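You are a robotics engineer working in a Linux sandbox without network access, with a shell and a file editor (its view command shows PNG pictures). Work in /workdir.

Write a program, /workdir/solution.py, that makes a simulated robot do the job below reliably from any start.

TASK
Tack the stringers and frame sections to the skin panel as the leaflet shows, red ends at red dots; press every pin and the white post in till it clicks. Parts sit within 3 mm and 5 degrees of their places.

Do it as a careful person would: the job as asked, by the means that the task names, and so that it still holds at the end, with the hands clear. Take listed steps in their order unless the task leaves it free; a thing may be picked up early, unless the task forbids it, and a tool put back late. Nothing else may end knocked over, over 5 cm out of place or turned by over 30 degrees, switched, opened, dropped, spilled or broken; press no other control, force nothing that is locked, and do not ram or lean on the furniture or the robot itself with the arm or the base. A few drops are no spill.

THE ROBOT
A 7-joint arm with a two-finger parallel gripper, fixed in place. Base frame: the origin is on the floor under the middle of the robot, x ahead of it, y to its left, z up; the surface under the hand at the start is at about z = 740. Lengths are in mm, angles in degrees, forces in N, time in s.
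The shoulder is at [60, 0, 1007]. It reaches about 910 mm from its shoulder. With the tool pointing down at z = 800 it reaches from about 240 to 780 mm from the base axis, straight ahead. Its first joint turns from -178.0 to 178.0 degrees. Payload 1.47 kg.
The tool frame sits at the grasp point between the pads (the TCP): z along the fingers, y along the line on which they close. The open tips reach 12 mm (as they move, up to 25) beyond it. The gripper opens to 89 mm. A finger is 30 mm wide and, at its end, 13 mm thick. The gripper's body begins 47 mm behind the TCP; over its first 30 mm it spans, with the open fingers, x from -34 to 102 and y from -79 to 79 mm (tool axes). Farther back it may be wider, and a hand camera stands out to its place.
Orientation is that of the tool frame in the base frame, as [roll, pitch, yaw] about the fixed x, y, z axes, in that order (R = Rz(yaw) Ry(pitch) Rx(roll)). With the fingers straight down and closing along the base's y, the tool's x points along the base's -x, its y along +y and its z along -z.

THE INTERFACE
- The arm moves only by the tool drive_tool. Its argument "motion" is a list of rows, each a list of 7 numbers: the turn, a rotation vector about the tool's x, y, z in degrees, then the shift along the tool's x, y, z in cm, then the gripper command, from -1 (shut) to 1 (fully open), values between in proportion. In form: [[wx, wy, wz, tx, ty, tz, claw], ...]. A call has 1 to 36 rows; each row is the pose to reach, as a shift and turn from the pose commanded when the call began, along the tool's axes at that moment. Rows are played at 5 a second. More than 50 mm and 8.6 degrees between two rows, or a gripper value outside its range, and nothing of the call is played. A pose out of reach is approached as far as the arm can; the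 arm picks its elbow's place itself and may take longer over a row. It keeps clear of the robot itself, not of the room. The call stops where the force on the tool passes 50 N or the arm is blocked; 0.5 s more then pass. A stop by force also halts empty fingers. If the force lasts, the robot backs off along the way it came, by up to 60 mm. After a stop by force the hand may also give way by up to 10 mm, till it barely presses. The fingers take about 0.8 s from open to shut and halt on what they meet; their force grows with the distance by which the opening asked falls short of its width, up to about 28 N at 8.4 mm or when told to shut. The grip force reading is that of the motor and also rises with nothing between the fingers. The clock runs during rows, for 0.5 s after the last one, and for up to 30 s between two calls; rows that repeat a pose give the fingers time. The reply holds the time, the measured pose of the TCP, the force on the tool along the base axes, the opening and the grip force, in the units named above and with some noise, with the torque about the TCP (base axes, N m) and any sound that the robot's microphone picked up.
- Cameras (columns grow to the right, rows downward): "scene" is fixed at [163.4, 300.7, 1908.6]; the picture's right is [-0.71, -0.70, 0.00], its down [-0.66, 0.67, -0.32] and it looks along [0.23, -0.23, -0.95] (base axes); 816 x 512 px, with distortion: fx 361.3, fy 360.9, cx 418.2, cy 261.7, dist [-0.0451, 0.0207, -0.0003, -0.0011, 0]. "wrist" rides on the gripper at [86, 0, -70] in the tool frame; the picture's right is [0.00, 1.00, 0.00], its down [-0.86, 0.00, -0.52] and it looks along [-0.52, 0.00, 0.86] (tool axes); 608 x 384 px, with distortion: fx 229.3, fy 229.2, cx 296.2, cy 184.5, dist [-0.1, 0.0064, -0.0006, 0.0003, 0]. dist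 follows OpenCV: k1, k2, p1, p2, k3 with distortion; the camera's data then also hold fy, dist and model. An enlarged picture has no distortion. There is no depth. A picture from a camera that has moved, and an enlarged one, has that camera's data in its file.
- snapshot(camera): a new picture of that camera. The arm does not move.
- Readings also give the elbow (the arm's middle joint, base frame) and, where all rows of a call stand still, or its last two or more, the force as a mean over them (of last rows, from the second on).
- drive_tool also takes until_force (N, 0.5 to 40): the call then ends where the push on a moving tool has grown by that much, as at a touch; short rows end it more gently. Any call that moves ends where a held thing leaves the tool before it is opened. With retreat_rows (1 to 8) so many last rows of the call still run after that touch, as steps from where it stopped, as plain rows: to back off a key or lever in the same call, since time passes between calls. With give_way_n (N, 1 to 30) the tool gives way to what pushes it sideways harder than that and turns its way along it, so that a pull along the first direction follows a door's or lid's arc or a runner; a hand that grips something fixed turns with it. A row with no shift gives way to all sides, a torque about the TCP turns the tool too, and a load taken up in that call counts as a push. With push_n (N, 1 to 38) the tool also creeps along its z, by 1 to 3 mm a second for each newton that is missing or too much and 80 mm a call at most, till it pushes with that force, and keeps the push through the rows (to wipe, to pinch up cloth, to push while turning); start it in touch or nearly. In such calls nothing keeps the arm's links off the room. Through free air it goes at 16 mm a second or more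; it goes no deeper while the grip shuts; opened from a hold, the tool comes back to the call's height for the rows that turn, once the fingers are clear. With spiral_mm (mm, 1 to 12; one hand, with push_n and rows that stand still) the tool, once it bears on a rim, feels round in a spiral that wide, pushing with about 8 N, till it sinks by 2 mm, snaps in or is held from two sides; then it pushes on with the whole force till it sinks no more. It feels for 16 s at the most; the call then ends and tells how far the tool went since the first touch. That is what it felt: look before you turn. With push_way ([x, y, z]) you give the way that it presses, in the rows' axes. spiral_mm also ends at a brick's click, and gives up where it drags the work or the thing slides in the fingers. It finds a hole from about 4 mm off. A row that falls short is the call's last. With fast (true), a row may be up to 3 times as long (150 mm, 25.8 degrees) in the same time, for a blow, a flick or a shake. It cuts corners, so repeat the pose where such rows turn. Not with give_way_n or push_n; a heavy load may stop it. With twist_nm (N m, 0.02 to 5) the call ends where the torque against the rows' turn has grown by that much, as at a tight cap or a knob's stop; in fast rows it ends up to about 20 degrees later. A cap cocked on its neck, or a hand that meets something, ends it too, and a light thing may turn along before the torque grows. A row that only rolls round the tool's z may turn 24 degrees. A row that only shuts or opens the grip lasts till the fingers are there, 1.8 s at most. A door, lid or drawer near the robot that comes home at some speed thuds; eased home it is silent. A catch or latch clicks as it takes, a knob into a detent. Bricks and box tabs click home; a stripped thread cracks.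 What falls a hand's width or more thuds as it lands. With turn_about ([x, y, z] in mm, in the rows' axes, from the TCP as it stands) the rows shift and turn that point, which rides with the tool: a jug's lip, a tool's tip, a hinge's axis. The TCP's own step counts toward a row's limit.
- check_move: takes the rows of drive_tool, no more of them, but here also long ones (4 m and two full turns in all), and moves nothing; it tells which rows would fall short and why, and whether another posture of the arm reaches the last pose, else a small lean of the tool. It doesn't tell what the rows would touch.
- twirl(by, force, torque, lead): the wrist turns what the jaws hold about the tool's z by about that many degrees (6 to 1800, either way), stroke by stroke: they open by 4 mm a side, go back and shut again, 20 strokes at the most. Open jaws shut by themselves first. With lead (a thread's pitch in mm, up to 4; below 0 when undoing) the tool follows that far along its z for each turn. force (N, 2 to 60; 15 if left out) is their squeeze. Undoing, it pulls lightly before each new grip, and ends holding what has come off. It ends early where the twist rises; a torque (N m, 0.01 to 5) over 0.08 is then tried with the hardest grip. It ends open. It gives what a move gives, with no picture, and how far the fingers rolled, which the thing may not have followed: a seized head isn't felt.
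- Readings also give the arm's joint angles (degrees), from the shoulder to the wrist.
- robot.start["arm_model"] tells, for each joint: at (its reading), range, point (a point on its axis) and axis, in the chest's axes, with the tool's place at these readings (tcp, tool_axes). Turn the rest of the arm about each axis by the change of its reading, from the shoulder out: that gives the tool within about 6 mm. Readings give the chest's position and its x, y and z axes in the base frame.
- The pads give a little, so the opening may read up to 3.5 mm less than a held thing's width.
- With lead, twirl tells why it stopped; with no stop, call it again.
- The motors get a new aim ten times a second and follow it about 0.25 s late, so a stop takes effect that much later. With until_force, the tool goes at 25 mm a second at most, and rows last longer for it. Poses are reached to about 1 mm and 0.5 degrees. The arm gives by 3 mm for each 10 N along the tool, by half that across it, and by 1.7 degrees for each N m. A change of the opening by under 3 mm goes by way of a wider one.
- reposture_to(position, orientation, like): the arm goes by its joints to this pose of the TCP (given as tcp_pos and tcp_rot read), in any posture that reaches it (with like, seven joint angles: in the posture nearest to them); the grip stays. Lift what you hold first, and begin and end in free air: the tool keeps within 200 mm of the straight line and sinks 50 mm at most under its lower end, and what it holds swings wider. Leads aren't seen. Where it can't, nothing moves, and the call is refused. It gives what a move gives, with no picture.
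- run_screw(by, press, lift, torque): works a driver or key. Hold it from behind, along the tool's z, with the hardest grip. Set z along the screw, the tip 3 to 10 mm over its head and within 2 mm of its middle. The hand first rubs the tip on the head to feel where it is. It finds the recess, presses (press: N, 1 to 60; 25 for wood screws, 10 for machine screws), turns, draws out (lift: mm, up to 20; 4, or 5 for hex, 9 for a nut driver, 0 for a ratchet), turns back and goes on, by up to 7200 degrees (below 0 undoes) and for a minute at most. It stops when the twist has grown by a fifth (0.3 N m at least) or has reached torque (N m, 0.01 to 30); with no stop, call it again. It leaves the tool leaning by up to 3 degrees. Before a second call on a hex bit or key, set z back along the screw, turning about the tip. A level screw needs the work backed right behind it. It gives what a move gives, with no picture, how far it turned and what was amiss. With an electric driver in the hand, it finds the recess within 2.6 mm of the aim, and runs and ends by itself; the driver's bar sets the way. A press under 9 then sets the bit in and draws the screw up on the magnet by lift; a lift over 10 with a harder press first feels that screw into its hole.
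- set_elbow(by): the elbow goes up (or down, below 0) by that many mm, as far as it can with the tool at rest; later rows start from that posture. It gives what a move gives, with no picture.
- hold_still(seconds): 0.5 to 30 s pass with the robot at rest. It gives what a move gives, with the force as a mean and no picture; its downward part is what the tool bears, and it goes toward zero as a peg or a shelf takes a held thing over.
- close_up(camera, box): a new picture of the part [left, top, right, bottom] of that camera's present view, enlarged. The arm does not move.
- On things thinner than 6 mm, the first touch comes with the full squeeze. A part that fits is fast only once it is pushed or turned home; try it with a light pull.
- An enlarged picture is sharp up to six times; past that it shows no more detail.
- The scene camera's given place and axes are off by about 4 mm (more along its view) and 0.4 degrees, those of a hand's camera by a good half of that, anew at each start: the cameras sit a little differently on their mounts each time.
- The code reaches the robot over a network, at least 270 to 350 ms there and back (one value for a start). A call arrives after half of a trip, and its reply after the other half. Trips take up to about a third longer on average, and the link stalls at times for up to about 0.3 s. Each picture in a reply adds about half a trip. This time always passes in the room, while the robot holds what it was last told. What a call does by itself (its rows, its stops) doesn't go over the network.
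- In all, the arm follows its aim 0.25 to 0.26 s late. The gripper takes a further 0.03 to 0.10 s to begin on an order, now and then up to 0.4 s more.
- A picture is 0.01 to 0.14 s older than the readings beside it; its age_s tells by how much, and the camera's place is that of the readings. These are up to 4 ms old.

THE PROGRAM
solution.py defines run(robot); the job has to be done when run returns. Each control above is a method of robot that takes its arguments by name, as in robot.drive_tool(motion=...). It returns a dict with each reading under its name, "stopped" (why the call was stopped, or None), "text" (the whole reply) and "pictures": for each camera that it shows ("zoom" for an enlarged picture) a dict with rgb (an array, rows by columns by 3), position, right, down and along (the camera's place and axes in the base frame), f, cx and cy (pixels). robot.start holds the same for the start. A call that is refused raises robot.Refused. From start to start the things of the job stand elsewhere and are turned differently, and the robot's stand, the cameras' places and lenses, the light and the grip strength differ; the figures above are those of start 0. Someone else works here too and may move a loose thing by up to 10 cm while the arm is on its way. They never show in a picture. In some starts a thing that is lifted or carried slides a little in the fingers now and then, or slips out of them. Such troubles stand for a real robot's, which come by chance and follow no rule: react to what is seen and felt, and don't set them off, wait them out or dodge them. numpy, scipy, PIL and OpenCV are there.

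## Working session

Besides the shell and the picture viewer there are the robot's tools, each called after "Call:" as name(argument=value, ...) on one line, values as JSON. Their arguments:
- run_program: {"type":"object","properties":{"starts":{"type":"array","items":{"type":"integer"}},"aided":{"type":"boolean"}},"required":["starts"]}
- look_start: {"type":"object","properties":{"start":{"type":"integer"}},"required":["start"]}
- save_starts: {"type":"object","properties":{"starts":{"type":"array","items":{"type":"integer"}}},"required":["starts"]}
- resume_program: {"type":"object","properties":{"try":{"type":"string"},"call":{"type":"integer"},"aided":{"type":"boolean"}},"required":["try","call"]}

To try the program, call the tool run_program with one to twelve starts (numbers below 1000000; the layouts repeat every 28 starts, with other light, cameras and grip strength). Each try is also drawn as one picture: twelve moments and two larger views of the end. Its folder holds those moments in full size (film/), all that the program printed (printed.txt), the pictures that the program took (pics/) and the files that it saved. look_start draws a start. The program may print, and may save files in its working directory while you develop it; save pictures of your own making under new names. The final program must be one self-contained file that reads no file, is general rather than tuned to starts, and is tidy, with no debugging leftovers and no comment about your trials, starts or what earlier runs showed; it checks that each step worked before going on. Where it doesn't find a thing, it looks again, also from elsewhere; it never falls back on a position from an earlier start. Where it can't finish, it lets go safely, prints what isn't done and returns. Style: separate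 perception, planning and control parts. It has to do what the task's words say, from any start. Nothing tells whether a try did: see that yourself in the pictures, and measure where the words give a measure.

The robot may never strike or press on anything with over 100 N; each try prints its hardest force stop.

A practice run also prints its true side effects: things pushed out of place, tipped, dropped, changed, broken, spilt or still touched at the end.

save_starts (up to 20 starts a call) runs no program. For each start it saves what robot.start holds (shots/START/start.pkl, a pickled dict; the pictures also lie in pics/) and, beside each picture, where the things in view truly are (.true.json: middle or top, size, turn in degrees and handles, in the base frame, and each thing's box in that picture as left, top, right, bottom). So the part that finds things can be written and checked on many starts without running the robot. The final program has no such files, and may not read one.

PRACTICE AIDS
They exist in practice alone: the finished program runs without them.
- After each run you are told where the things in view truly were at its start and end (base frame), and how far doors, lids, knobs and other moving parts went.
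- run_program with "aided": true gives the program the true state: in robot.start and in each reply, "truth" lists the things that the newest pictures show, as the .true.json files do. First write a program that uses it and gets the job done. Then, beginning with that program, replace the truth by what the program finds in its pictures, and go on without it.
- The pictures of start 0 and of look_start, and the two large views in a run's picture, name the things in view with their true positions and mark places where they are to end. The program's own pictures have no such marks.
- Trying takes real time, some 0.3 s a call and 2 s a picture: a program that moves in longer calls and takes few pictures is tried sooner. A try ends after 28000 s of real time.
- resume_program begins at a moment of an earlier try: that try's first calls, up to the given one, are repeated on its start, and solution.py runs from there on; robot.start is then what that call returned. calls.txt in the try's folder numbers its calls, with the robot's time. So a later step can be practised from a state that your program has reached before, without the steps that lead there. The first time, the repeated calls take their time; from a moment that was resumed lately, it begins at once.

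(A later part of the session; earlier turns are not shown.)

```bash
cd /workdir; cat src/75_hands.py src/80_job.py
```

```text
# ======================================================================================
# Control: taking up, carrying and setting down
# ======================================================================================

EMPTY_GAP = 1.0


class Hand:
    """Handles one thing at a time, and checks each step by sight and touch."""

    def __init__(self, arm, bench, lookout):
        self.arm, self.bench, self.lookout = arm, bench, lookout
        self.held = self.hold = self.as_gripped = None

    def planner(self, thing):
        planner = BarPlanner if isinstance(thing.kind, BarKind) else PinPlanner
        return planner(self.arm.kin, self.bench, thing)

    def hover(self, visit):
        """Go to the hover above a visit, with whatever is held."""
        load = None
        if self.held is not None:
            load = self.hold.part(np.vstack([solid.surface() for solid in self.held.kind.solids]))
        planner = Planner(self.arm.kin, self.bench.obstacles([self.held]), load)
        if not self.arm.travel(planner, hover_over(visit.pose), visit.posture):
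            raise Trouble("no free way to the next place")
        self.arm.settle()
        self.check_grip()

    def check_grip(self):
        if self.held is not None and self.arm.gap < EMPTY_GAP:
            thing, self.held, self.hold = self.held, None, None
            thing.pose = Pose([*self.arm.pose.p[:2], self.bench.top], thing.pose.R)
            raise Missing(thing, "has left the fingers")

    def approach(self, pose):
        """Go down to a pose in what should be free air."""
        self.arm.slide(pose, 15, until_force=10)
        self.check_grip()

    def lower(self, pose, force, step=3.0, tries=4):
        """Go gently down to a pose, or till something resists. Returns the height left."""
        for _ in range(tries):
            before = self.arm.pose.p[2]
            stopped = self.arm.slide(pose, step, until_force=force)
            self.check_grip()
            if not stopped or before - self.arm.pose.p[2] < 1.0:
                break
        return self.arm.pose.p[2] - pose.p[2]

    def reach(self, pose):
        """Bring the open fingers down round a thing. Returns whether their way was free."""
        self.approach(entry(pose))
        self.lower(pose, 4, 4)
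        lacking = pose.p - self.arm.pose.p
        if np.linalg.norm(lacking) > 1.4:
            self.arm.slide(self.arm.aim.shifted(lacking), 2, until_force=4)
        return self.arm.pose.p[2] - pose.p[2] < 2

    def rise(self, by=HOVER):
        goal = self.arm.aim.raised(by)
        if self.arm.slide(goal, 15) and self.arm.gap < EMPTY_GAP:
            self.arm.slide(goal, 15)

    def take(self, thing, hold, visit):
        """Take a thing up in a planned hold."""
        self.arm.grip(visit.opening)
        self.hover(visit)
        self.lookout.confirm(thing)
        if not self.reach(hold.tool(thing.pose)):
            self.give_up(thing, visit)
        self.lift(thing, hold, visit)

    def lift(self, thing, hold, visit):
        """Shut the fingers on a thing that is between them, and raise it."""
        self.arm.grip(0)
        note('grip', self.arm.gap)
        if not max(hold.width - 4.5, EMPTY_GAP) < self.arm.gap < hold.width + 3:
            self.give_up(thing, visit)
        self.held, self.hold = thing, hold
        if isinstance(thing.kind, PinKind):
            self.as_gripped = self.lookout.in_hand(hold)
        self.rise()
        self.check_grip()

    def give_up(self, thing, visit):
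        self.bench.failed_grips.append(visit.pose)
        self.arm.grip(visit.opening)
        self.arm.slide(entry(self.arm.aim), 15)
        self.rise(HOVER - ENTRY)
        raise Missing(thing, "was not gripped")

    def release(self, pose, opening):
        """Open the fingers, note that the held thing has this pose, and take the hand clear."""
        lower_finger_sinks = (opening - self.arm.gap) / 2 * abs(self.arm.aim.R[2, 1])
        self.arm.slide(self.arm.aim.raised(1.3 * lower_finger_sinks), 4, opening, rest=2)
        self.held.pose = pose
        self.held = self.hold = None
        if abs(self.arm.aim.R[2, 1]) > 0.5:
            self.arm.slide(withdrawn(self.arm.aim), 5, until_force=12)
        self.rise()

    def lay_down(self):
        """Lay the held thing down on a free spot, where it is easy to take up again."""
        pose, visit = self.planner(self.held).laying(self.hold, self.arm.joints)
        if visit is None:
            raise Trouble("no free spot on the bench")
        self.hover(visit)
        self.approach(visit.pose.raised(ENTRY))
        self.lower(visit.pose.raised(-visit.shortfall), 3)
        self.release(pose, visit.opening)

    def shove(self, thing):
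        """Move a thing a little over the surface, to where it can be taken up."""
        arm = self.arm
        shove = ShovePlanner(arm.kin, self.bench, thing).shoving(arm.joints)
        if shove is None:
            raise Trouble(f"a {thing.kind.name} cannot be gripped where it lies")
        visit = shove.visit
        note('shove', shove.on_top, visit.opening, *(shove.stroke @ self.bench.panel.R)[:2])
        self.bench.failed_grips.append(visit.pose)
        arm.grip(visit.opening)
        self.hover(visit)
        if shove.on_top:
            self.approach(entry(visit.pose))
            touch = self.lower(visit.pose.raised(-4), 3, 2, tries=2) - 4
            if abs(touch) > 3:
                self.give_up(thing, visit)
            start = visit.pose.raised(touch - 1.5)
            arm.slide(start, 2, until_force=15)
        else:
            if not self.reach(visit.pose):
                self.give_up(thing, visit)
            arm.grip(0)
            start = arm.aim.raised(0.5)
        note(arm.gap, arm.reading['contact_force'][2])
        arm.slide(start.shifted(shove.stroke), 3, until_force=15)
        note(arm.gap, *arm.reading['contact_force'])
        arm.grip(visit.opening)
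        self.rise()
        thing.pose = shove.result

    def put_away(self):
        """Lift the hand from among the things and empty it, after a step that did not work."""
        missing = self.bench.top + 110 - self.arm.pose.p[2]
        if missing > 0:
            self.rise(missing)
        self.check_grip()
        if self.held is not None:
            self.lay_down()

    def let_go(self):
        """Set down whatever is held, straight below if there is no better spot."""
        try:
            self.put_away()
        except Trouble:
            if self.held is not None:
                below = self.arm.aim.raised(self.bench.top + 20 - self.arm.aim.p[2])
                self.arm.slide(below, 15, until_force=4)
                self.release(self.arm.pose @ self.hold.part, self.hold.width + RELEASE_PLAY)


class BarStep:
    """Brings a stringer or a frame section to one place on the skin."""

    def __init__(self, hand, kind, place):
        self.hand, self.kind, self.place = hand, kind, place
        self.arm, self.bench, self.lookout = hand.arm, hand.bench, hand.lookout

    def rank(self, bar):
        """Lower for the bar to take first: one that has fallen may be in the way."""
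        return (0.4 * self.bench.misses_at(bar) + bar.upright
                + np.linalg.norm(bar.pose.p - self.place.p) / 1000)

    def carry_out(self, bar):
        for _ in range(7):
            self.lookout.inspect_bar(bar)
            note('\n' + self.kind.name[:5], *self.bench.panel.local(bar.pose.p).round().astype(int), 'roll', bar.pose.roll / DEG, 'pitch', bar.pose.axis[2] / DEG, int(100 * bar.score))
            planner = self.hand.planner(bar)
            if bar.upright:
                def placing_cost(hold):
                    visit = planner.placing(hold, self.place)
                    return visit.cost if visit else np.inf
                hold, visit = planner.best_taking(bar_holds(self.kind), self.arm.joints, placing_cost)
                if hold is not None:
                    self.hand.take(bar, hold, visit)
                    return self.seat(bar)
            if not self.rock(bar, planner) and not self.tip(bar, planner):
                self.salvage(bar, planner)
        raise Trouble(f"a {self.kind.name} does not stand up")

    def seat(self, bar):
        """Lower the held bar on its dowels.

        If it comes to rest a little high it may only have slid in the fingers; a look tells.
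        """
        hand, arm = self.hand, self.arm
        visit = hand.planner(bar).placing(hand.hold, self.place, arm.joints)
        hand.hover(visit)
        hand.approach(entry(visit.pose))
        left = hand.lower(visit.pose.raised(-3), 10) - 3
        note('bar', left)
        if left > 2:
            arm.slide(arm.aim, rest=3, push_n=12, spiral_mm=4)
            found = Pose([*arm.pose.p[:2], visit.pose.p[2]], visit.pose.R)
            left = hand.lower(found.raised(-3), 10) - 3
            note('spiral', left)
        if left > 7.5:
            raise Trouble(f"a {self.kind.name} does not go over its dowels")
        hand.release(self.place, visit.opening)
        if left > 2:
            self.lookout.inspect_bar(bar)
        else:
            self.lookout.confirm(bar)
        shift, twist = bar.pose.offset(self.place)
        note(*shift, np.linalg.norm(twist) / DEG)
        if not bar.upright or np.linalg.norm(shift) > 2 or np.linalg.norm(twist) > DEG:
            raise Trouble(f"a {self.kind.name} does not sit on its dowels")
        bar.pose, bar.placed = self.place, True

    def rock(self, bar, planner):
        """Rock a bar that lies on its side onto its flange. Returns False if it is not so."""
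        visit, arc = planner.rocking(self.arm.joints)
        if visit is None:
            return False
        note('rock')
        self.arm.grip(0)
        self.hand.hover(visit)
        self.hand.approach(visit.pose.raised(5))
        if not self.arm.slide(visit.pose.raised(-4), 2, until_force=3):
            raise Missing(bar)
        pressing = self.arm.pose.p[2] - visit.pose.p[2] - 1.2
        for pose in arc:
            self.arm.slide(pose.raised(pressing), 3, until_force=20)
        self.hand.rise()
        heel = self.kind.section[1]
        bar.pose = pose_along(bar.pose(heel), bar.pose.axis) @ Pose(-heel)
        return True

    def tip(self, bar, planner):
        """Tip a bar that lies like a roof, and lay it on its side. Returns False if it is not so."""
        hold, visit = planner.tipping(self.arm.joints)
        if visit is None:
            return False
        note('tip')
        arm = self.arm
        arm.grip(visit.opening)
        self.hand.hover(visit)
        self.hand.approach(visit.pose.raised(4))
        if not arm.slide(visit.pose.raised(-4), 2, until_force=2):
            self.hand.give_up(bar, visit)
        touch, outward = Pose(arm.pose.p, visit.pose.R), unit(np.cross(bar.pose.axis, UP))
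        for down, out in ((4, 0.5), (7.5, 2.5)):
            arm.slide(touch.shifted(out * outward - down * UP), 2, until_force=20)
        arm.slide(arm.aim.raised(2), 3, hold.width + 4, rest=3)
        self.hand.lift(bar, hold, visit)
        self.hand.lay_down()
        return True

    def salvage(self, bar, planner):
        """Carry a bar to a free spot, in whatever hold it allows."""
        hold, visit = planner.best_taking(salvage_holds(self.kind), self.arm.joints)
        if hold is None:
            return self.hand.shove(bar)
        note('salvage', np.arctan2(*-hold.part.R[2, 1:]) / DEG, hold.cost, visit.cost)
        self.hand.take(bar, hold, visit)
        self.hand.lay_down()


class PinStep:
    """Brings a pin or the post to one hole, and presses it home."""

    FEELING_PATTERN = ((0, 0), (2.3, 0), (-2.3, 0), (0, 2), (0, -2))
    PRESSES = ((0.25, 20), (0.5, 28), (0.0, 36))

    def __init__(self, hand, kind, place):
        self.hand, self.kind, self.place = hand, kind, place
        self.arm, self.bench, self.lookout = hand.arm, hand.bench, hand.lookout
        self.routes = PinRoutes(hand.arm.kin, hand.bench, kind, place)

    def stands_in_place(self, pin):
        return np.linalg.norm((pin.pose.p - self.place.p)[:2]) < 4 and pin.pose.axis[2] < -0.98

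    def rank(self, pin):
        """Lower for the pin to take first: one on the panel, else one that is easy to set."""
        if self.stands_in_place(pin):
            return -9
        leg = self.routes.next_leg(pin, self.arm.joints)
        in_the_way = self.bench.level_under(pin.pose.p) > self.bench.top
        return ((leg.carries / 2 + (leg.hold.cost + leg.taking.cost) / 10 if leg else 6)
                + 0.6 * self.bench.misses_at(pin) + 2 * (pin.score < 0.6) - 2 * in_the_way)

    def carry_out(self, pin):
        for _ in range(7):
            pin = self.lookout.inspect_pin(pin)
            if self.stands_in_place(pin) and not self.bench.misses_at(pin):
                note('\nstands')
                return self.press(pin)
            leg = self.routes.next_leg(pin, self.arm.joints)
            note('\n' + self.kind.name[:5], *self.bench.panel.local(pin.pose.p).round().astype(int), int(100 * pin.score), 'XDRS'[leg.carries if leg else 0], *([leg.hold.cost, leg.taking.cost, leg.taking.opening] if leg else []))
            if leg is None:
                self.hand.shove(pin)
                continue
            self.hand.take(pin, leg.hold, leg.taking)
            if leg.goal is None:
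                self.hand.lay_down()
                continue
            self.insert(pin, leg.goal)
            if leg.goal is self.place:
                return self.press(pin)
        raise Trouble(f"a {self.kind.name} does not stay where it is put")

    def check_hold(self, in_hole=False):
        """Check that the held pin still sits as it was gripped; a hole hides its point.

        Returns the view of it.
        """
        hand = self.hand
        view = self.lookout.in_hand(hand.hold)
        slide, swing, head, point = movement_in_hand(hand.as_gripped, view, self.kind, hand.hold.part)
        note('m', slide, swing / DEG, int(100 * head), int(100 * point))
        if in_hole:
            steady = head > 0.2 and abs(slide) < 4.5
        else:
            steady = min(head, point) > 0.22 and abs(slide) < 2.5 and abs(swing) < 4.5 * DEG
        if not steady:
            raise Trouble(f"a {self.kind.name} has moved in the fingers")
        return view

    def insert(self, pin, goal):
        """Feel the held pin into a hole, and leave it standing there."""
        hand = self.hand
        visit = hand.planner(pin).setting(hand.hold, goal, self.arm.joints)
        if visit is None:
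            raise Trouble(f"no room to set a {self.kind.name}")
        hand.hover(visit)
        self.arm.heard = ""
        ahead = unit(visit.pose.axis * [1, 1, 0])
        for along, across in self.FEELING_PATTERN:
            skew = skew_in_hand(self.check_hold(), self.kind, hand.hold.part)
            pose = visit.pose.shifted(along * ahead + (across - skew) * visit.pose.R[:, 1])
            hand.approach(pose.raised(self.kind.shank + 5 - visit.shortfall))
            left = visit.shortfall + hand.lower(pose, 6, 2, tries=2)
            note('in', left, visit.shortfall, skew)
            if left < 8.5:
                left = visit.shortfall + hand.lower(pose, 6, 2, tries=1) if left > 6.5 else left
                self.check_hold(in_hole=True)
                return hand.release(goal.raised(max(left, 0)), visit.opening)
            self.arm.slide(pose.raised(HOVER), 15)
        raise Trouble(f"a {self.kind.name} does not find its hole")

    def press(self, pin):
        """Press on the head of the pin that stands in the hole, till it clicks.

        Under load the arm yields outward, so the press slants inward to keep the pin upright.
        """
        hand, arm = self.hand, self.arm
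        visit = hand.planner(pin).pressing(self.place, arm.joints)
        if visit is None:
            raise Trouble(f"no room to press a {self.kind.name}")
        arm.grip(0)
        hand.hover(visit)
        contact, inward = visit.pose.raised(4), -unit(visit.pose.p * [1, 1, 0])
        for slant, force in self.PRESSES:
            way = slant * inward - UP
            hand.approach(contact.shifted(-8 * way))
            for _ in range(2):
                arm.slide(contact.shifted(18 * way), 2, until_force=force)
                arm.settle()
                left = arm.pose.p[2] - visit.pose.p[2]
                note('press', left, arm.heard)
                home = abs(left) < (3 if "snap" in arm.heard else 1)
                if home or left < 0:
                    hand.rise()
                    if not home:
                        raise Missing(pin, "is not in its hole")
                    pin.pose, pin.placed = self.place, True
                    return
            hand.rise(12)
        raise Trouble(f"a {self.kind.name} does not click")
# ======================================================================================
# The job
# ======================================================================================

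class Job:
    """The leaflet's steps in their order, each tried again until it has worked."""

    def __init__(self, robot):
        self.arm, self.bench = Arm(robot), Bench()
        self.lookout = Lookout(self.arm, self.bench)
        self.hand = Hand(self.arm, self.bench, self.lookout)

    def work(self):
        self.lookout.locate_panel()
        self.lookout.survey()
        for kind in ORDER:
            step = BarStep if isinstance(kind, BarKind) else PinStep
            for place in kind.places:
                self.fill(step(self.hand, kind, self.bench.panel @ place))

    def finish(self):
        """Leave the hand empty and well clear of the work."""
        self.hand.let_go()
        self.hand.rise(max(0.0, self.bench.top + 220 - self.arm.pose.p[2]))

    def undone(self):
        return [f"{self.bench.lacks(kind)} x {kind.name}" for kind in ORDER if self.bench.lacks(kind)]

    def fill(self, step):
        """Do a step with one part after another, looking the bench over when none is left.

        A spot where things went wrong twice is tried again only after the next look round.
        """
        earlier = len(self.bench.misses)
        for round_ in range(5):
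            if round_:
                self.lookout.survey()
            for _ in range(10):
                things = [thing for thing in self.bench.of(step.kind, placed=False)
                          if self.bench.misses_at(thing, earlier) < 2 + round_]
                if not things:
                    break
                if self.attempt(step, min(things, key=step.rank)):
                    return
        raise Trouble(f"a {step.kind.name} could not be set")

    def attempt(self, step, thing):
        """Do a step with a part, and tidy up after it if it fails. Returns whether it worked."""
        spot, known = thing.pose.p, len(self.bench.of(step.kind, placed=False))
        try:
            step.carry_out(thing)
            return True
        except Trouble as trouble:
            print("Trying again:", trouble)
            note('TROUBLE', str(trouble))
            self.bench.misses.append(spot)
            self.recover(trouble, step.place.p)
        if len(self.bench.of(step.kind, placed=False)) < min(known, self.bench.lacks(step.kind)):
            self.lookout.survey()
        return False

    def recover(self, trouble, spot):
        """Empty the hand, then look where a thing went missing, or else at the given spot."""
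        for _ in range(3):
            if isinstance(trouble, Missing):
                self.bench.forget(trouble.thing)
                spot = trouble.thing.pose.p
            try:
                self.hand.put_away()
                return self.lookout.search(spot)
            except Trouble as further:
                note('FURTHER', str(further))
                trouble = further
        if self.hand.held is not None:
            raise trouble


def run(robot):
    job = Job(robot)
    try:
        job.work()
    except (Trouble, robot.Refused) as trouble:
        print("Stopped:", trouble)
    finally:
        job.finish()
    print("Not done: " + ", ".join(job.undone()) if job.undone() else "All parts are set.")
```

```bash
cd /workdir; cat src/50_grasps.py src/57_shoving.py
```

```text
# ======================================================================================
# Planning: how to take hold of a part and where to bring the hand with it
# ======================================================================================

HOVER = 55.0
ENTRY = 17.0
RELEASE_PLAY = 7.0
STEEPEST_ROLL = 50 * DEG


@dataclass(eq=False)
class Hold:
    """A way to hold a part: its pose in the tool frame and its width between the pads."""
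    part: Pose
    width: float
    cost: float = 0.0

    def tool(self, pose):
        """Where the tool is when the part has this pose."""
        return pose @ self.part.inverse()


@dataclass
class Visit:
    """A pose that the tool goes down to, and the posture at the hover above it."""
    pose: Pose
    posture: np.ndarray
    opening: float
    cost: float
    shortfall: float = 0.0


def entry(pose):
    """Where the last, gentle move to a pose starts: back up along the faces of the pads."""
    across = pose.R[:, 1]
    return pose.shifted(ENTRY * unit(UP - across * across[2]))


def hover_over(pose):
    return entry(pose).raised(HOVER - ENTRY)


def hold_by_corner(R, corner, width, cost):
    """The hold with tool axes R and the fingers' lowest corner at a point, in part axes."""
    side = -np.sign(R[2, 0]) if abs(R[2, 0]) > 1e-6 else 0.0
    lowest = R @ [side * FINGER_HALF_WIDTH, 0, finger_reach(width)]
    return Hold(Pose(corner - lowest, R).inverse(), width, cost)


def corner_depth(kind, station):
    """How far under a lying pin's axis a finger's corner can go."""
    middle, axis = kind.lying(np.zeros(3), np.array([1.0, 0.0, 0.0]))
    return (middle + station * axis)[2] - FLOOR_ROOM - 0.1


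def setting_holds(kind):
    """Holds from behind, with the head's ring well within the pads and the point ahead."""
    holds = []
    for slant, station, cost in ((58, 10, 0.0), (62, 11, 0.2), (53, 8.5, 0.3)):
        station += kind.head
        holds.append(hold_by_corner(attitude(0, slant * DEG),
                                    [station, 0, -corner_depth(kind, station)],
                                    2 * kind.radius, cost))
    return holds


def straight_hold(kind):
    """The hold from straight behind, for a pin that stands."""
    return hold_by_corner(attitude(0, np.pi / 2), [kind.head + 21, 0, -FINGER_HALF_WIDTH],
                          2 * kind.radius, 0.0)


def end_hold(kind, facing, tilt, shift, above):
    """A hold on a lying pin by its two ends; `shift` is across it, `above` off the surface."""
    corner = shift * heading(facing) - UP * (corner_depth(kind, 0) - above)
    level = hold_by_corner(attitude(facing, tilt * DEG), corner, kind.point - kind.head, 0)
    return Hold(level.part @ Pose(R=rot_y(kind.droop)), level.width,
                1.5 + abs(tilt) / 100 + abs(shift) / 20 + above / 2)


def carrying_holds(kind):
    """Holds that serve to lay a pin down elsewhere: from the side, or by its two ends."""
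    holds = []
    middle = (kind.head + kind.shoulder) / 2
    for facing, tilt, shift, above in itertools.product(
            (0, np.pi), (0, 20, 40, 58, -20), (0, 7, -7, 13, -13, 19, -19, 25, -25), (0, 3.2)):
        if tilt == 0 or abs(shift) < 15:
            depth = corner_depth(kind, middle + shift + 15 * (tilt == 0)) - above
            cost = abs(tilt) / 100 + abs(shift) / 20 + above / 2 + (abs(shift) > 20)
            holds.append(hold_by_corner(attitude(facing, tilt * DEG), [middle + shift, 0, -depth],
                                        2 * kind.radius, cost))
    return holds + [end_hold(kind, facing, tilt, shift, above)
                    for facing, above in itertools.product((np.pi / 2, -np.pi / 2), (0, 3.2))
                    for tilt, shift in ((0, 0), (0, 7), (0, -7), (0, 11), (0, -11), (20, -3),
                                        (-20, 3), (35, -1), (50, 0), (60, 1))]


def rolled(hold, angle):
    """The same hold on a pin, from farther round its axis."""
    return Hold(hold.part @ Pose(R=turn([angle, 0, 0])), hold.width, hold.cost)


class GraspPlanner(Planner):
    """Plans the visits that take a thing up and set it down."""

    PLAY = (12, 8, 5)

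    def __init__(self, kinematics, bench, thing):
        super().__init__(kinematics, bench.obstacles(without=[thing]))
        self.bench, self.thing = bench, thing

    def room(self, pose, gaps):
        """Clearance of the hand on its way to a pose and back, with the fingers at these gaps."""
        fingers = pose(np.vstack([finger_points(gap) for gap in gaps]))
        if fingers[:, 2].min() < self.obstacles.floor + FLOOR_ROOM / 2:
            return -1.0
        shifts = [height * UP for height in (0, 8, ENTRY, 32, HOVER)]
        if abs(pose.R[2, 1]) > 0.05:
            way = entry(pose).p - pose.p
            shifts += [way / 2, way, way + 15 * UP]
        hand, room = pose(HAND_POINTS), np.inf
        for shift in shifts:
            room = min(room, self.obstacles.distance(fingers + shift, 8, floor=False).min(),
                       self.obstacles.distance(hand + shift, 12).min() - 4)
            if room < LEAST_ROOM:
                break
        return room

    def thing_free(self, pose, way):
        """Whether the thing can go some way from a pose, and get no deeper into anything."""
        steps = np.linspace(0, 1, int(np.linalg.norm(way) / 2) + 2)[:, None, None]
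        room = self.obstacles.distance(pose(self.thing.kind.hull) + steps * way, 2, floor=False).min(1)
        return room.min() > min(room[0], 0) - 0.4

    def visit(self, pose, width, openings, near=None):
        """The visit to a pose with the first opening that leaves the most room, or None."""
        room, opening = -np.inf, None
        for option in openings:
            found = self.room(pose, (width, option))
            if found > room + 0.5:
                room, opening = found, option
            if room > 3.5 or found < -6:
                break
        if room < LEAST_ROOM:
            return None
        q, cost = self.posture(hover_over(pose), near, [entry(pose), pose], 0.1)
        if q is None:
            return None
        return Visit(pose, q, opening, cost + 0.25 * max(0.0, 5 - room)
                     + 0.05 * (openings[0] - opening))

    def tried_before(self, pose):
        """The cost of a tool pose in which the fingers have failed already."""
        return sum(4 * (np.linalg.norm(shift) < 8 and np.linalg.norm(twist) < 15 * DEG)
                   for shift, twist in map(pose.offset, self.bench.failed_grips))

    def taking(self, hold, near=None):
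        """The visit that takes the thing up in this hold, or None."""
        pose = hold.tool(self.thing.pose)
        if pose.R[2, 2] > -0.3 or abs(pose.R[2, 1]) > np.sin(STEEPEST_ROLL):
            return None
        visit = self.visit(pose, hold.width, [hold.width + more for more in self.PLAY], near)
        if visit is not None:
            visit.cost += self.tried_before(pose) + 2 * pose.R[2, 1] ** 2
        return visit

    def ways_round(self, hold):
        return [hold]

    def best_taking(self, holds, near=None, extra=lambda hold: 0.0):
        """The best (hold, visit); `extra` gives the cost of what is to follow in a hold."""
        best, least = (None, None), np.inf
        for hold in sorted(holds, key=lambda hold: hold.cost):
            if hold.cost + 0.8 > least:
                break
            for way in self.ways_round(hold):
                visit = self.taking(way, near)
                if visit is not None and hold.cost + visit.cost < least:
                    cost = hold.cost + visit.cost + extra(hold)
                    if cost < least:
                        best, least = (way, visit), cost
        return best

    def placing(self, hold, pose, near=None):
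        """The visit that sets the held thing down in a pose, or None."""
        return self.visit(hold.tool(pose), hold.width,
                          [hold.width + RELEASE_PLAY + more for more in (4, 0)], near)

    def bench_spots(self, step):
        return level_grid(self.bench.panel, (-120, 200), (-600, 600), step, BENCH_Z).reshape(-1, 3)

    @staticmethod
    def awkwardness(spots, near):
        """The cost of spots that are far from a point, or at an unhandy distance from the arm."""
        return (np.linalg.norm(spots - near, axis=1) / 400
                + abs(np.linalg.norm(spots[:, :2], axis=1) - 540) / 100)


class PinPlanner(GraspPlanner):
    """Plans the way of a pin or the post into a hole."""

    def ways_round(self, hold):
        """The hold from each side of the pin's axis that could be free, upright ones first."""
        if self.bench.lies_flat(self.thing):
            return [hold]
        return [rolled(hold, angle * DEG) for angle in sorted(np.arange(-180, 180, 15), key=abs)]

    def setting(self, hold, place, near=None):
        """The best visit that puts the held pin into a hole, most of the way."""
        visits = []
        for angle in np.arange(0, 360, 10) * DEG:
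            for shortfall in (3.5, 6.0):
                pose = rolled(hold, angle).tool(place.raised(shortfall))
                visit = self.visit(pose, hold.width, [hold.width + RELEASE_PLAY], near)
                if visit is not None:
                    visit.shortfall, visit.cost = shortfall, visit.cost + 0.15 * shortfall
                    visits.append(visit)
                    break
        return min(visits, key=lambda visit: visit.cost, default=None)

    def pressing(self, place, near=None):
        """The visit that brings the shut fingertips down on the head of a pin that is home."""
        head = place([self.thing.kind.head, 0, 0]) + finger_reach(0) * UP
        ahead = bearing(self.bench.panel.axis)
        visits = [self.visit(Pose(head, attitude(ahead + quarter * np.pi / 2)), 0, [0], near)
                  for quarter in range(4)]
        return min(filter(None, visits), key=lambda visit: visit.cost, default=None)

    def free_rack_places(self, near):
        """The empty holes of the racks for this kind of pin, the handiest first."""
        places = [self.bench.panel @ place for place in self.thing.kind.rack_places]
        spots = np.array([place.p for place in places])
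        free = self.obstacles.distance(spots + 10 * UP) > 15
        return [places[i] for i in np.argsort(self.awkwardness(spots, near)) if free[i]]

    def laying(self, hold, near):
        """(pin pose, visit) that lays the held pin down where it can be taken to be set."""
        kind = self.thing.kind
        usual, spots = setting_holds(kind)[0], self.bench_spots(20)
        room = self.obstacles.distance(spots + 6 * UP, 75, floor=False)
        order = np.argsort(self.awkwardness(spots, self.kin.tool(near).p) - room / 25)
        hand = hold.part.local([15, 0, -100])
        level = rolled(hold, np.arctan2(-hand[1], hand[2]))
        for spot in spots[order[room[order] > 38]][:60:3]:
            for swing in np.radians((0, 30, -30, 60, -60, 90, -90)):
                pose = pose_along(*kind.lying(spot, heading(bearing(spot) + swing)))
                later = self.visit(usual.tool(pose), usual.width, [usual.width + 20])
                if later is None or later.cost > 2.5:
                    continue
                for drop, angle in itertools.product((0.3, 2, 5), (0, 15, -15, 30, -30)):
                    visit = self.placing(rolled(level, angle * DEG), pose.raised(drop), near)
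                    if visit is not None and visit.cost < 4:
                        return pose, visit
        return None, None


@dataclass
class Leg:
    """One carry of a pin: into a hole (`goal`), or else to a handier spot on the bench."""
    hold: Hold
    taking: Visit
    goal: Pose
    carries: int


class PinRoutes:
    """Chooses the next carry that brings a pin nearer to one hole of the work.

    A lying pin can only be taken aslant. Where the hole leaves no room for that, the pin is
    first stood in a rack, and taken from there with the hand straight above it.
    """

    def __init__(self, kinematics, bench, kind, place):
        self.kin, self.bench, self.place = kinematics, bench, place
        self.aslant, self.straight = setting_holds(kind), straight_hold(kind)
        self.carrying = carrying_holds(kind)
        self.costs = {}

    def next_leg(self, pin, near):
        planner = PinPlanner(self.kin, self.bench, pin)
        if not planner.thing_free(pin.pose, 45 * UP):
            return None

        def leg(holds, goal, carries):
            def setting_cost(hold):
                if (hold, *goal.p) not in self.costs:
                    visit = planner.setting(hold, goal)
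                    self.costs[hold, *goal.p] = visit.cost if visit else np.inf
                return self.costs[hold, *goal.p]
            if all(setting_cost(hold) == np.inf for hold in holds):
                return None
            hold, visit = planner.best_taking(holds, near, setting_cost)
            return Leg(hold, visit, goal, carries) if hold and visit.cost < 4 else None

        found = leg(self.aslant + [self.straight], self.place, 1)
        if found is None and self.costs[self.aslant[0], *self.place.p] == np.inf:
            racks = planner.free_rack_places(self.place.p)[:3]
            found = next(filter(None, (leg(self.aslant, goal, 2) for goal in racks)), None)
        if found is None:
            hold, visit = planner.best_taking(self.carrying, near)
            found = hold and Leg(hold, visit, None, 3)
        return found
@dataclass
class Shove:
    """A short move of a thing over the surface, by the tool's `stroke` from a visit.

    The thing is pinched if the visit has an opening. Else the shut fingers push it from
    behind, or drag it from on top.
    """
    visit: Visit
    stroke: np.ndarray
    result: Pose
    on_top: bool = False


class ShovePlanner(GraspPlanner):
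    """Plans how to get a thing out of a spot that is too tight for any hold."""

    def __init__(self, kinematics, bench, thing):
        super().__init__(kinematics, bench, thing)
        kind = thing.kind
        self.rolls = isinstance(kind, PinKind)
        if self.rolls:
            stations = np.arange(kind.head + 1, kind.shoulder - 3, 3)
            self.ridge = (thing.pose(stations[:, None] * [1, 0, 0])
                          + np.interp(stations, *np.array(kind.outline).T)[:, None] * UP)
            self.holds = [hold for hold in carrying_holds(kind) if hold.part.R[2, 2] < -0.99]
            askew = wrap(4 * (bearing(bench.panel.axis) - bearing(thing.pose.axis))) / 4
            askew *= abs(askew) < 12 * DEG
            self.pinches = [end_hold(kind, askew + facing, 0, side * shift, above)
                            for shift in (7, 11, 13, 15, 16, 17, 18, 19) for side in (1, -1)
                            for facing in (np.pi / 2, -np.pi / 2) for above in (0, 3.2)]
        else:
            corner = max(kind.section[::-1], key=lambda corner: round(thing.pose(corner)[2]))
            self.ridge = thing.pose(corner + np.arange(-15, 21, 5)[:, None] * [1, 0, 0])
            self.holds = bar_holds(kind) if thing.upright else salvage_holds(kind)
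            self.pinches = []

    def ease(self, pose):
        """2 if the thing could be taken up from a pose, 1 if only pinched there, else 0."""
        def fits(hold):
            tool = hold.tool(pose)
            return (tool.R[2, 2] < -0.65 and self.room(tool, [hold.width + 12]) > 2
                    and self.posture(tool)[0] is not None)
        if self.thing_free(pose, 45 * UP) and any(map(fits, self.holds)):
            return 2
        return int(any(map(fits, self.pinches)))

    def pads_on_top(self, slip):
        """Poses of the shut fingertips on the ridge that stay on it while it slips under them."""
        options = []
        for along, quarter in itertools.product((self.bench.panel, self.thing.pose), range(4)):
            R = attitude(bearing(along.axis) + quarter * np.pi / 2)
            middles = level_grid(Pose(self.ridge.mean(0), R), (-30, 30), (-30, 30), 2).reshape(-1, 3)
            inside = [((FINGER_HALF_WIDTH, 13) - abs((ridge - middles[:, None]) @ R)[..., :2]).min(-1)
                      for ridge in (self.ridge, self.ridge + slip)]
            margin = np.sort(np.minimum(*inside), 1)[:, -3]
            middles[:, 2] = np.where(inside[0] > -2, self.ridge[:, 2], 0).max(1)
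            rim = shell((-FINGER_HALF_WIDTH, FINGER_HALF_WIDTH), (-13, 13), (0, 0), 4) @ R.T
            useful = np.nonzero(margin > -1.5)[0]
            room = np.min([self.obstacles.distance(middles[useful, None] + rim + height * UP, 6)
                           for height in (0, 7, 25)], (0, 2)) if len(useful) else []
            options += [(min(margin[i], 6) + min(space, 3), Pose(middles[i] + finger_reach(0) * UP, R))
                        for i, space in zip(useful, room) if space > LEAST_ROOM]
        return [pose for _, pose in sorted(options, key=lambda option: -option[0])]

    def rakes(self, way):
        """Poses of the shut fingers just behind the thing; they may lean the way they push."""
        itself, middle = Obstacles(self.thing.solids, -np.inf), self.ridge.mean(0)
        behind = (np.r_[middle[:2], self.bench.level_under(middle) + 2.5]
                  - np.arange(8, 54, 2)[:, None] * way)
        leans = [(0, 0), *itertools.product((20, 35, 50), (0, 25, -25))]
        for (tilt, aside), quarter in itertools.product(leans, range(4)):
            toward = bearing(way) + aside * DEG
            R = turn(tilt * DEG * heading(toward + np.pi / 2)) @ attitude(toward + quarter * np.pi / 2)
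            fingers = finger_points(0) @ R.T
            tips = (finger_reach(0) * R[:, 2])[:2]
            places = behind - [*tips, fingers[:, 2].min()]
            free = itself.distance(places[:, None] + fingers[fingers[:, 2] < 20], 4).min(1) > 2.5
            if free.any():
                yield Pose(places[free.argmax()], R)

    def shifts(self):
        """Free level shifts of the thing that make it easier to get at, the best first."""
        pose, lesser = self.thing.pose, []
        for length, angle in itertools.product((12, 18, 26, 38, 60, 90, 130), np.arange(16) * np.pi / 8):
            shift = length * heading(bearing(self.bench.panel.axis) + angle)
            topples = not self.rolls and self.thing.upright and shift @ pose.R[:, 1] > 0
            if not topples and self.thing_free(pose.raised(1.8), shift):
                ease = self.ease(pose.shifted(shift))
                if ease == 2:
                    yield shift
                elif ease == 1:
                    lesser.append(shift)
        yield from lesser

    def shoving(self, near):
        """The best Shove, or None. A pin that is dragged crosswise rolls, at half the pace."""
        def hand_free(start, stroke, gap):
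            return all(self.room(start.shifted(t * stroke), [gap]) > LEAST_ROOM for t in (0.3, 0.6, 1))

        def shut_visit(starts, stroke):
            for start in starts:
                visit = hand_free(start, stroke, 0) and self.visit(start, 0, [0], near)
                if visit and visit.cost + self.tried_before(start) < 4:
                    return visit
            return None

        pinches = [visit for visit in (self.taking(hold, near) for hold in self.pinches)
                   if visit and visit.cost < 4]
        across = unit(np.cross(UP, self.thing.pose.axis))
        for shift in self.shifts():
            result = self.thing.pose.shifted(shift)
            for visit in pinches:
                if hand_free(visit.pose, shift, visit.opening):
                    return Shove(visit, shift, result)
            stroke = shift + 3 * unit(shift)
            visit = shut_visit(self.rakes(unit(shift)), stroke)
            if visit:
                return Shove(visit, stroke, result)
            stroke = shift + self.rolls * across * (shift @ across)
            visit = shut_visit(self.pads_on_top(shift - stroke)[:400:5], stroke)
            if visit:
                return Shove(visit, stroke, result, on_top=True)
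        return None
```

```bash
cd /workdir; cat src/70_lookout.py src/34_pins.py
```

```text
# ======================================================================================
# Control: carrying the camera about to find things
# ======================================================================================

SURVEY_TILES = [(-85, -490), (195, -490), (195, -230), (-85, -230), (-60, 0), (130, 0),
                (-85, 230), (195, 230), (195, 490), (-85, 490)]


class Missing(Trouble):
    """A thing is not where it was thought to be."""

    def __init__(self, thing, what="is not where it was seen"):
        super().__init__(f"a {thing.kind.name} {what}")
        self.thing = thing


class Lookout:
    """Takes the hand camera to where it sees what is asked for."""

    def __init__(self, arm, bench):
        self.arm, self.bench = arm, bench
        self.camera = HandCamera(arm)
        self.surveys = 0

    def planner(self):
        return Planner(self.arm.kin, self.bench.obstacles())

    def can_face(self, target, distance, toward=UP, facings=None):
        """Bring the camera to a distance from a target, about in the direction `toward`.

        Returns whether there is a place to look from.
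        """
        planner = self.planner()
        return any(self.arm.travel(planner, pose, q) for farther in (0, 50, 120)
                   for pose, q in planner.viewpoints(self.camera.mount, target, distance + farther,
                                                     self.arm.joints, toward, facings)[:4])

    def face(self, *view):
        if not self.can_face(*view):
            raise Trouble("no place to look from")

    def around(self, target, radius):
        return self.camera.shoot(target + radius * heading(np.arange(8) * np.pi / 4))

    def in_hand(self, hold):
        """A picture of the pin between the fingers."""
        room = box((-36, 36), (-12, 12), (-12, 12))
        return self.camera.shoot(room.at(self.arm.pose @ hold.part).corners())

    def locate_panel(self):
        """Find the panel from above, then measure it and the camera's mounting together."""
        level = NOMINAL_BENCH_HEIGHT - BENCH_Z
        patch = green_patch([View(p) for p in self.arm.robot.start["pictures"].values()], level)
        guesses = [] if patch is None else [patch.mean(0)]
        guesses += list(450 * heading(np.radians([0, 50, -50, 100, -100])) + level * UP)
        for guess in guesses:
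            for _ in range(2):
                self.face(guess, 400)
                view = self.around(guess, 420)
                self.bench.panel = find_panel(view, level)
                if self.bench.panel and self._measure_panel():
                    return
                self.bench.panel = None
                patch = green_patch([view], level)
                if patch is None:
                    break
                guess = patch.mean(0)
        raise Trouble("the skin panel is not found")

    def _measure_panel(self):
        panel, views = self.bench.panel, []
        ahead = bearing(panel.axis)
        for x, y, toward, facing in ((0, 70, (0, 0, 1), 0), (0, 55, (0, 0.7, 1), 90),
                                     (0, 0, (0.6, 0, 1), 0), (0, -55, (0, -0.7, 1), -90),
                                     (0, -70, (0, 0, 1), 0)):
            target = panel([x, y, 0])
            self.face(target, 225, panel.R @ unit(toward),
                      ahead + (facing + np.array([0, 25, -25])) * DEG)
            views.append(self.around(target, 105))
        try:
            panel, _, _ = calibrate(views, panel, 9)
            self.bench.panel, self.camera.correction, error = calibrate(views, panel, 7)
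        except Trouble:
            return False
        return error < 0.5

    def survey(self):
        """Look over the whole bench, each time from other angles, and note every loose part."""
        panel, views = self.bench.panel, []
        toward = panel.R @ unit(UP + 0.35 * (self.surveys > 0) * heading(2.1 * self.surveys))
        self.surveys += 1
        for x, y in SURVEY_TILES:
            if self.can_face(panel([x, y, BENCH_Z]), 370, toward,
                             bearing(panel.axis) + np.radians([0, 15, -15, 40, -40])):
                views.append(self.camera.shoot(panel(
                    [(x + a, y + b, BENCH_Z) for a in (-140, 140) for b in (-190, 190)])))
        self.bench.forget(*self.bench.loose())
        studies = [Study(view, self.bench) for view in views]
        if self.bench.leaflet is LEAFLET_ZONE:
            self.bench.leaflet = find_leaflet(studies, panel)
        note_bars(studies, self.bench)
        for view in views:
            note_pins(Study(view, self.bench), self.bench)

    def search(self, point):
        """Look widely round a point, and note what lies there now."""
        self.face(point, 380)
        note_bars([Study(self.around(point, 250), self.bench, self.bench.loose())], self.bench)
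        note_pins(Study(self.around(point, 150), self.bench), self.bench)

    def inspect_bar(self, bar):
        """Measure a bar: on its holes if it stands upright, else on its outline from three sides."""
        level, studies = pose_along(bar.pose.p, bar.pose.axis), []
        reach = bar.kind.half_length + 15
        for lean in (-0.5, 0, 0.7):
            self.face(level.p, 270, unit(UP + lean * level.R[:, 1]),
                      bearing(level.axis) + np.radians([90, -90, 60, -60, 120, -120]))
            view = self.camera.shoot(box((-reach, reach), (-45, 45), (-10, 40)).at(level).corners())
            studies.append(Study(view, self.bench, [bar]))
            if len(studies) == 3:
                bar.pose, bar.score = fit_fallen_bar(studies, bar)
            if len(studies) > 1 and bar.pose.R[2, 2] > 0.99:
                pose = fit_upright_bar(studies[:2], self.bench, bar)
                if pose is not None:
                    bar.pose, bar.score = pose, 1.0
                    return
        if bar.score < 0.55:
            raise Missing(bar)

    def inspect_pin(self, pin):
        """Measure a pin from two sides, and note its neighbours. Returns it as seen now."""
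        across, studies = pose_along(pin.pose.p, pin.pose.axis).R[:, 1], []
        across *= np.sign(across @ (self.arm.pose.p - pin.pose.p)) or 1
        along, lean = np.cross(UP, across), 0.5 + 0.3 * abs(pin.pose.axis[2])
        obstacles = self.bench.obstacles([pin])

        def hidden(toward):
            sight = pin_body(pin)[:, None] + np.arange(8, 60, 4)[:, None] * toward
            return (obstacles.distance(sight).min(1) < 3).mean() > 0.3
        for toward in sorted(unit(UP + lean * np.array([across, -across, along, -along])), key=hidden):
            if len(studies) < 2 and self.can_face(pin.pose.p, 200, toward):
                studies.append(Study(self.around(pin.pose.p, 75), self.bench))
                note_pins(studies[-1], self.bench)
                seen = self.bench.nearest(pin.kind, pin.pose.p, 30)
                if seen is None:
                    raise Missing(pin)
                pin = seen
        if not studies:
            raise Trouble("no place to look from")
        pin.pose, pin.score = pin_from_two_sides(studies, self.bench, pin)
        if pin.score < 0.5:
            raise Missing(pin)
        return pin

    def confirm(self, thing):
        """From the hover above a thing, check that it is still there and refine its pose."""
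        if isinstance(thing.kind, BarKind):
            if not thing.upright:
                return
            study = Study(self.around(thing.pose.p, 60), self.bench, [thing])
            nominal, seen = bar_holes([study], thing.kind, thing.pose, 3).transpose(1, 0, 2)
            if len(seen) and abs(seen - nominal).max() < 1.8:
                thing.pose = thing.pose.nudged([(seen - nominal)[:, 0].mean(), 0, 0, 0, 0, 0])
            elif study.shows(level_grid(thing.pose, (-6, 6), (-5, 5), 5, thing.kind.flange)).all():
                raise Missing(thing)
        else:
            study = Study(self.around(thing.pose.p, 45), self.bench)
            pose, score = pin_nearby(study, self.bench, thing)
            if score < 0.35 or np.linalg.norm(pose.p - thing.pose.p) > 3:
                raise Missing(thing)
            thing.pose = pose
# ======================================================================================
# Perception: pins and the post
# ======================================================================================

def pin_rim(kind):
    """Points round a pin's silhouette, one to a row.

    Columns: station along the pin, offset across it, bulge of the end face, the outward
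    normal (along, across), the room inside, whether it is steel there, and a weight.
    """
    stations, radii = np.array(kind.outline, float).T
    rows = []
    for side in (1, -1):
        for s in np.r_[kind.head + 1.5, np.linspace(kind.head + 7, kind.shoulder - 1.5, 8)]:
            rows.append((s, side * np.interp(s, stations, radii), 0, 0, side, 5, 0, 1))
        for s in np.linspace(kind.shoulder + 3, kind.point - 4.5, 3):
            r = np.interp(s, stations, radii)
            rows.append((s, side * r, 0, 0, side, r, kind is not POST, 1))
        for end, s, r in ((-1, kind.head, kind.radius - 0.3),
                          (1, kind.shoulder, np.interp(kind.shoulder - 0.01, stations, radii))):
            for angle in np.radians((25, 45, 62) if end < 0 or kind is POST else (0, 45)):
                rows.append((s, side * r * np.sin(angle), end * r * np.cos(angle),
                             end * 0.95, side * 0.3 * np.sin(angle), 3, 0, 1.2))
    rows.append((kind.point - 0.7, 0, 0, 1, 0, 5, kind is not POST, 1))
    return np.array(rows, float)


PIN_RIMS = {kind: pin_rim(kind) for kind in PIN_KINDS}


def pin_scores(studies, kind, middles, axes, band):
    """For each pose, the contrast across its silhouette: about 1 where a pin truly is."""
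    s, across, bulge, out_along, out_across, room, steel, weight = PIN_RIMS[kind].T
    total, count = 0.0, 0.0
    for study in studies:
        sight = unit(middles - study.view.camera.p)
        sideways = unit(np.cross(axes, sight))
        lengthwise = np.cross(sight, sideways)
        radial = np.cross(sideways, axes)
        radial *= np.sign((radial * lengthwise).sum(1, keepdims=True))
        rim = middles[:, None] + np.c_[s, across, bulge] @ np.stack([axes, sideways, radial], 1)
        out = np.c_[out_along, out_across] @ np.stack([lengthwise, sideways], 1)
        wide = max(band, 2.4 / study.view.scale(middles[0]))
        both = np.stack([rim - out * np.minimum(wide, room)[:, None], rim + out * wide])
        pixels = study.view.project(both)
        values = np.where(steel > 0, study.view.read(study.likeness[STEEL], pixels),
                          study.view.read(study.likeness[kind], pixels))
        values[study.view.read(study.relief, pixels, 1e4) > both[..., 2] + 5] = np.nan
        known = ~np.isnan(values)
        inside, outside = np.nan_to_num(values)
        total = total + (np.where(known[1], inside - outside, 0.5 * inside) * known[0]) @ weight
        count = count + known[0] @ weight
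    return total / np.maximum(count, 0.6 * weight.sum() * len(studies))


def climb(studies, kind, middles, axes, constrain, stages, rng, tries=70):
    """Improve several poses at once by ever smaller random steps. Returns them and scores."""
    for size, band in stages:
        shifts, swings = rng.normal(size=(2, len(middles), tries, 3)) * size
        shifts[:, 0] = swings[:, 0] = 0
        m, a = constrain((middles[:, None] + shifts).reshape(-1, 3),
                         unit(axes[:, None] + swings / 16).reshape(-1, 3))
        scores = pin_scores(studies, kind, m, a, band).reshape(len(middles), tries)
        elite = np.argsort(-scores, 1)[:, :max(3, tries // 20), None]
        middles, axes = (np.take_along_axis(x.reshape(-1, tries, 3), elite, 1).mean(1)
                         for x in (m, a))
        middles, axes = constrain(middles, unit(axes))
    return middles, axes, pin_scores(studies, kind, middles, axes, stages[-1][1])


ROUGH_STAGES = [(3, 3), (2, 2.5), (1.3, 2), (0.8, 1.5)]
FINE_STAGES = [(1, 1.5), (0.7, 1.2), (0.5, 1), (0.3, 0.8), (0.2, 0.8), (0.1, 0.8)]


def fit_pin(studies, kind, middles, axes, constrain):
    """The best (pose, score) that can be reached from some guesses, either way round."""
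    rng = np.random.default_rng(0)
    middles, axes = constrain(middles, axes)
    best = np.argsort(-pin_scores(studies, kind, middles, axes, 3.0))[:5]
    middles, axes, scores = climb(studies, kind, middles[best], axes[best], constrain,
                                  ROUGH_STAGES, rng)
    middle, axis = middles[scores.argmax()], axes[scores.argmax()]
    middles = np.array([middle, middle + axis * (kind.head + kind.shoulder)])
    middles, axes, scores = climb(studies, kind, middles, np.array([axis, -axis]), constrain,
                                  FINE_STAGES, rng, 160)
    return pose_along(middles[scores.argmax()], axes[scores.argmax()]), scores.max()


def lying_on(bench, kind):
    """Constraint for a pin that lies flat."""
    def constrain(middles, axes):
        return kind.lying(np.c_[middles[:, :2], bench.level_under(middles)], axes)
    return constrain


def standing_in_hole(bench, kind):
    """Constraint for a pin that stands in a hole of a rack or of the work, not always home."""
    holes = bench.panel([place.p for place in kind.rack_places + kind.places])

    def constrain(middles, axes):
        nearest = holes[np.linalg.norm(middles[:, None] - holes, axis=2).argmin(1)]
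        return (nearest + np.clip(middles - nearest, (-2, -2, 0), (2, 2, 9)),
                np.zeros_like(axes) - UP)
    return constrain


def anywhere_on(bench, kind):
    """Constraint for a pin that may lean or stand: low, but not inside the bench top."""
    def constrain(middles, axes):
        level = np.hypot(axes[:, 0], axes[:, 1])
        lowest = np.max([r * level - s * axes[:, 2] for s, r in kind.outline], 0)
        return np.c_[middles[:, :2], np.clip(middles[:, 2], bench.top + lowest - 0.5,
                                             bench.top + 70)], axes
    return constrain


def pin_at(studies, bench, kind, pixels):
    """The best (pose, score) of a pin that covers some of these pixels of the last study."""
    rng, view = np.random.default_rng(1), studies[-1].view
    body = (kind.head + kind.shoulder) / 2

    def guesses(count, heights, steepness):
        seen = pixels[rng.integers(len(pixels), size=count)]
        axes = unit(heading(rng.uniform(0, 2 * np.pi, count)) + steepness[:, None] * UP)
        return view.on_level(seen, heights[:, None]) - body * axes, axes
    level = bench.level_under(view.on_level(pixels.mean(0), bench.panel.p[2] + 6))
    best = fit_pin(studies, kind, *guesses(900, np.full(900, level + 6), np.zeros(900)),
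                   lying_on(bench, kind))
    if best[1] > (0.72 if len(studies) == 1 else 0.85):
        return best
    middles, axes = guesses(4000, level + rng.uniform(5, 45, 4000),
                            np.tan(rng.uniform(-1.57, 1.57, 4000)))
    standing = standing_in_hole(bench, kind)
    near = np.linalg.norm(standing(middles, axes)[0] - middles, axis=1) < 10
    if near.any():
        best = max(best, fit_pin(studies, kind, middles[near], axes[near], standing),
                   key=lambda fit: fit[1])
    free = fit_pin(studies, kind, np.vstack([middles, best[0].p]), np.vstack([axes, best[0].axis]),
                   anywhere_on(bench, kind))
    return free if free[1] > best[1] + (0.15 if len(studies) == 1 else 0.06) else best


def find_pins(study, bench, kind):
    """The loose pins of a kind in a study, as Things."""
    view, found, scale = study.view, [], study.pixels_per_mm
    left = ((np.nan_to_num(study.likeness[kind]) > 0.5) & ~study.foreign).astype(np.uint8)
    left = cv2.morphologyEx(left, cv2.MORPH_CLOSE, disc(1.5 * scale))
    for _ in range(14):
        cores = blobs(cv2.distanceTransform(left, cv2.DIST_L2, 3) > 4.3 * study.scale)
        if not cores:
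            break
        pixels = np.stack(cores[0][::-1], 1)
        thing = Thing(kind, *pin_at([study], bench, kind, pixels))
        covered = view.cover([s.corners() for s in thing.solids], 1.5 * scale)
        if thing.score > 0.4 and covered[cores[0]].any():
            left[covered] = 0
            if all(np.linalg.norm(other.pose.p - thing.pose.p) > 9 for other in found):
                found.append(thing)
        else:
            core = np.zeros_like(left)
            core[cores[0]] = 1
            left[cv2.dilate(core, disc(4 * scale)) > 0] = 0
    return found


def pin_body(thing):
    """Points along the axis of a pin's thick part."""
    kind = thing.kind
    return thing.pose([(s, 0, 0) for s in np.linspace(kind.head + 5, kind.shoulder - 5, 9)])


def note_pins(study, bench):
    """Bring the bench's loose pins up to date with what a study shows."""
    def overlap(a, b):
        seen = study.view.project(np.array([pin_body(a)[4], pin_body(b)[4]]))
        return np.linalg.norm(seen[0] - seen[1]) < 10 * study.view.scale(a.pose.p)

    for kind in PIN_KINDS:
        for old in filter(study.shows_well, bench.of(kind, placed=False)):
            sight = unit(study.view.camera.p - old.pose.p)
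            if average_likeness([study], kind, pin_body(old) + 6 * sight, 1) < 0.3:
                bench.forget(old)
        if not bench.lacks(kind):
            continue
        for thing in filter(study.frames, find_pins(study, bench, kind)):
            rivals = [old for old in bench.of(kind, placed=False) if overlap(thing, old)]
            if bench.may_lie(thing) and (study.shows_well(thing) or not rivals):
                bench.forget(*rivals)
                bench.things.append(thing)


def pin_from_two_sides(studies, bench, thing):
    """(pose, score) of a pin that is about where it is thought to be, from several studies."""
    return pin_at(studies, bench, thing.kind, studies[-1].view.project(pin_body(thing)))


def pin_nearby(study, bench, thing):
    """(pose, score) of a pin in one study, if it is within a few mm of its known pose."""
    kind, pose = thing.kind, thing.pose
    if bench.lies_flat(thing):
        middles, axes, scores = climb([study], kind, pose.p[None], pose.axis[None],
                                      lying_on(bench, kind), ROUGH_STAGES[2:] + FINE_STAGES,
                                      np.random.default_rng(0), 160)
        if scores[0] > 0.5:
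            return pose.aligned(pose_along(middles[0], axes[0])), scores[0]
    return pose, pin_scores([study], kind, pose.p[None], pose.axis[None], 1.5)[0]


def edge_field(view, kind, part, step):
    """Direction and strength of the edges about a held pin, whatever their colours.

    Rows run along the pin from 12 mm behind its head; `part` is its pose in the tool frame.
    Also returns how far each point lies inside the pin's outline.
    """
    along, across = np.meshgrid(np.arange(kind.head - 12, kind.point + 10, step),
                                np.arange(-9.5, 9.51, step), indexing="ij")
    points = part.p + along[..., None] * part.axis + across[..., None] * [0, 1, 0]
    patch = tones(view.sample(view.rgb, view.tool(points), 0.0)) * [1, 2, 2]
    lengthwise, sideways = np.gradient(cv2.GaussianBlur(patch, (0, 0), 0.2 / step), step, axis=(0, 1))
    field = ((lengthwise + 1j * sideways) ** 2).sum(-1)
    field /= abs(field) + 0.06
    depth = np.min([np.interp(along + shift, *np.array(kind.outline).T, 0, 0)
                    for shift in (-4, 0, 4)], 0) - abs(across)
    return np.dstack([field.real, field.imag]).astype(np.float32), depth


def movement_in_hand(before, after, kind, part):
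    """How a held pin has moved between two views; in doubt, the least that fits.

    Returns its slide, its swing about its ring, and how well its head and its point match.
    The post is held by both its collars and cannot swing, so its front collar tells all.
    """
    step, along, aside, shifts, matches = 0.1, 50, 20, [], []
    (old, depth), (new, _) = (edge_field(view, kind, part, step) for view in (before, after))
    old[(depth > 1.2) | (depth < -6)] = 0
    options = np.arange(-along, along + 1) * step
    windows = [(kind.head - 5, kind.head + 4, 45), (kind.shoulder - 4, kind.point + 3, 21)]
    for low, high, margin in [(kind.shoulder - 7, kind.point, 21)] * 2 if kind is POST else windows:
        first, last = (round((s - kind.head + 12) / step) for s in (low, high))
        pattern = old[first:last, margin:-margin]
        area = new[first - along:last + along, margin - aside:aside - margin]
        fit = cv2.matchTemplate(area, pattern, cv2.TM_CCORR).max(1) / (pattern ** 2).sum()
        best = (fit * (1 - 0.06 * abs(options))).argmax()
        shifts.append(options[best])
        matches.append(fit[best])
    sight = unit(part([kind.shoulder, 0, 0]) - before.tool.local(before.camera.p))
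    lever = (kind.shoulder - kind.head + 4) / np.tan(angle_between(sight, part.axis))
    return shifts[0], (shifts[1] - shifts[0]) / lever, *matches


def skew_in_hand(view, kind, part):
    """How far a held pin's point stands aside, along the tool's y; it pivots on its ring."""
    step = 0.1
    lengthwise_edges = -edge_field(view, kind, part, step)[0][..., 0]
    stations = np.r_[np.linspace(-12, -5, 8) + kind.shoulder,
                     np.linspace(kind.shoulder + 3, kind.point - 5, 16)]
    radii = np.interp(stations, *np.array(kind.outline).T)
    options = np.arange(-3.4, 3.41, step)
    middles = options[:, None] * (stations - kind.head) / (kind.point - kind.head)
    rows = np.round((stations - kind.head + 12) / step).astype(int)
    columns = np.round((middles + np.array([radii, -radii])[:, None] + 9.5) / step).astype(int)
    fit = lengthwise_edges[rows, np.clip(columns, 0, lengthwise_edges.shape[1] - 1)].mean((0, 2))
    fit = np.convolve(fit, np.hanning(11) / 5, "same")
    return options[fit.argmax()]
```

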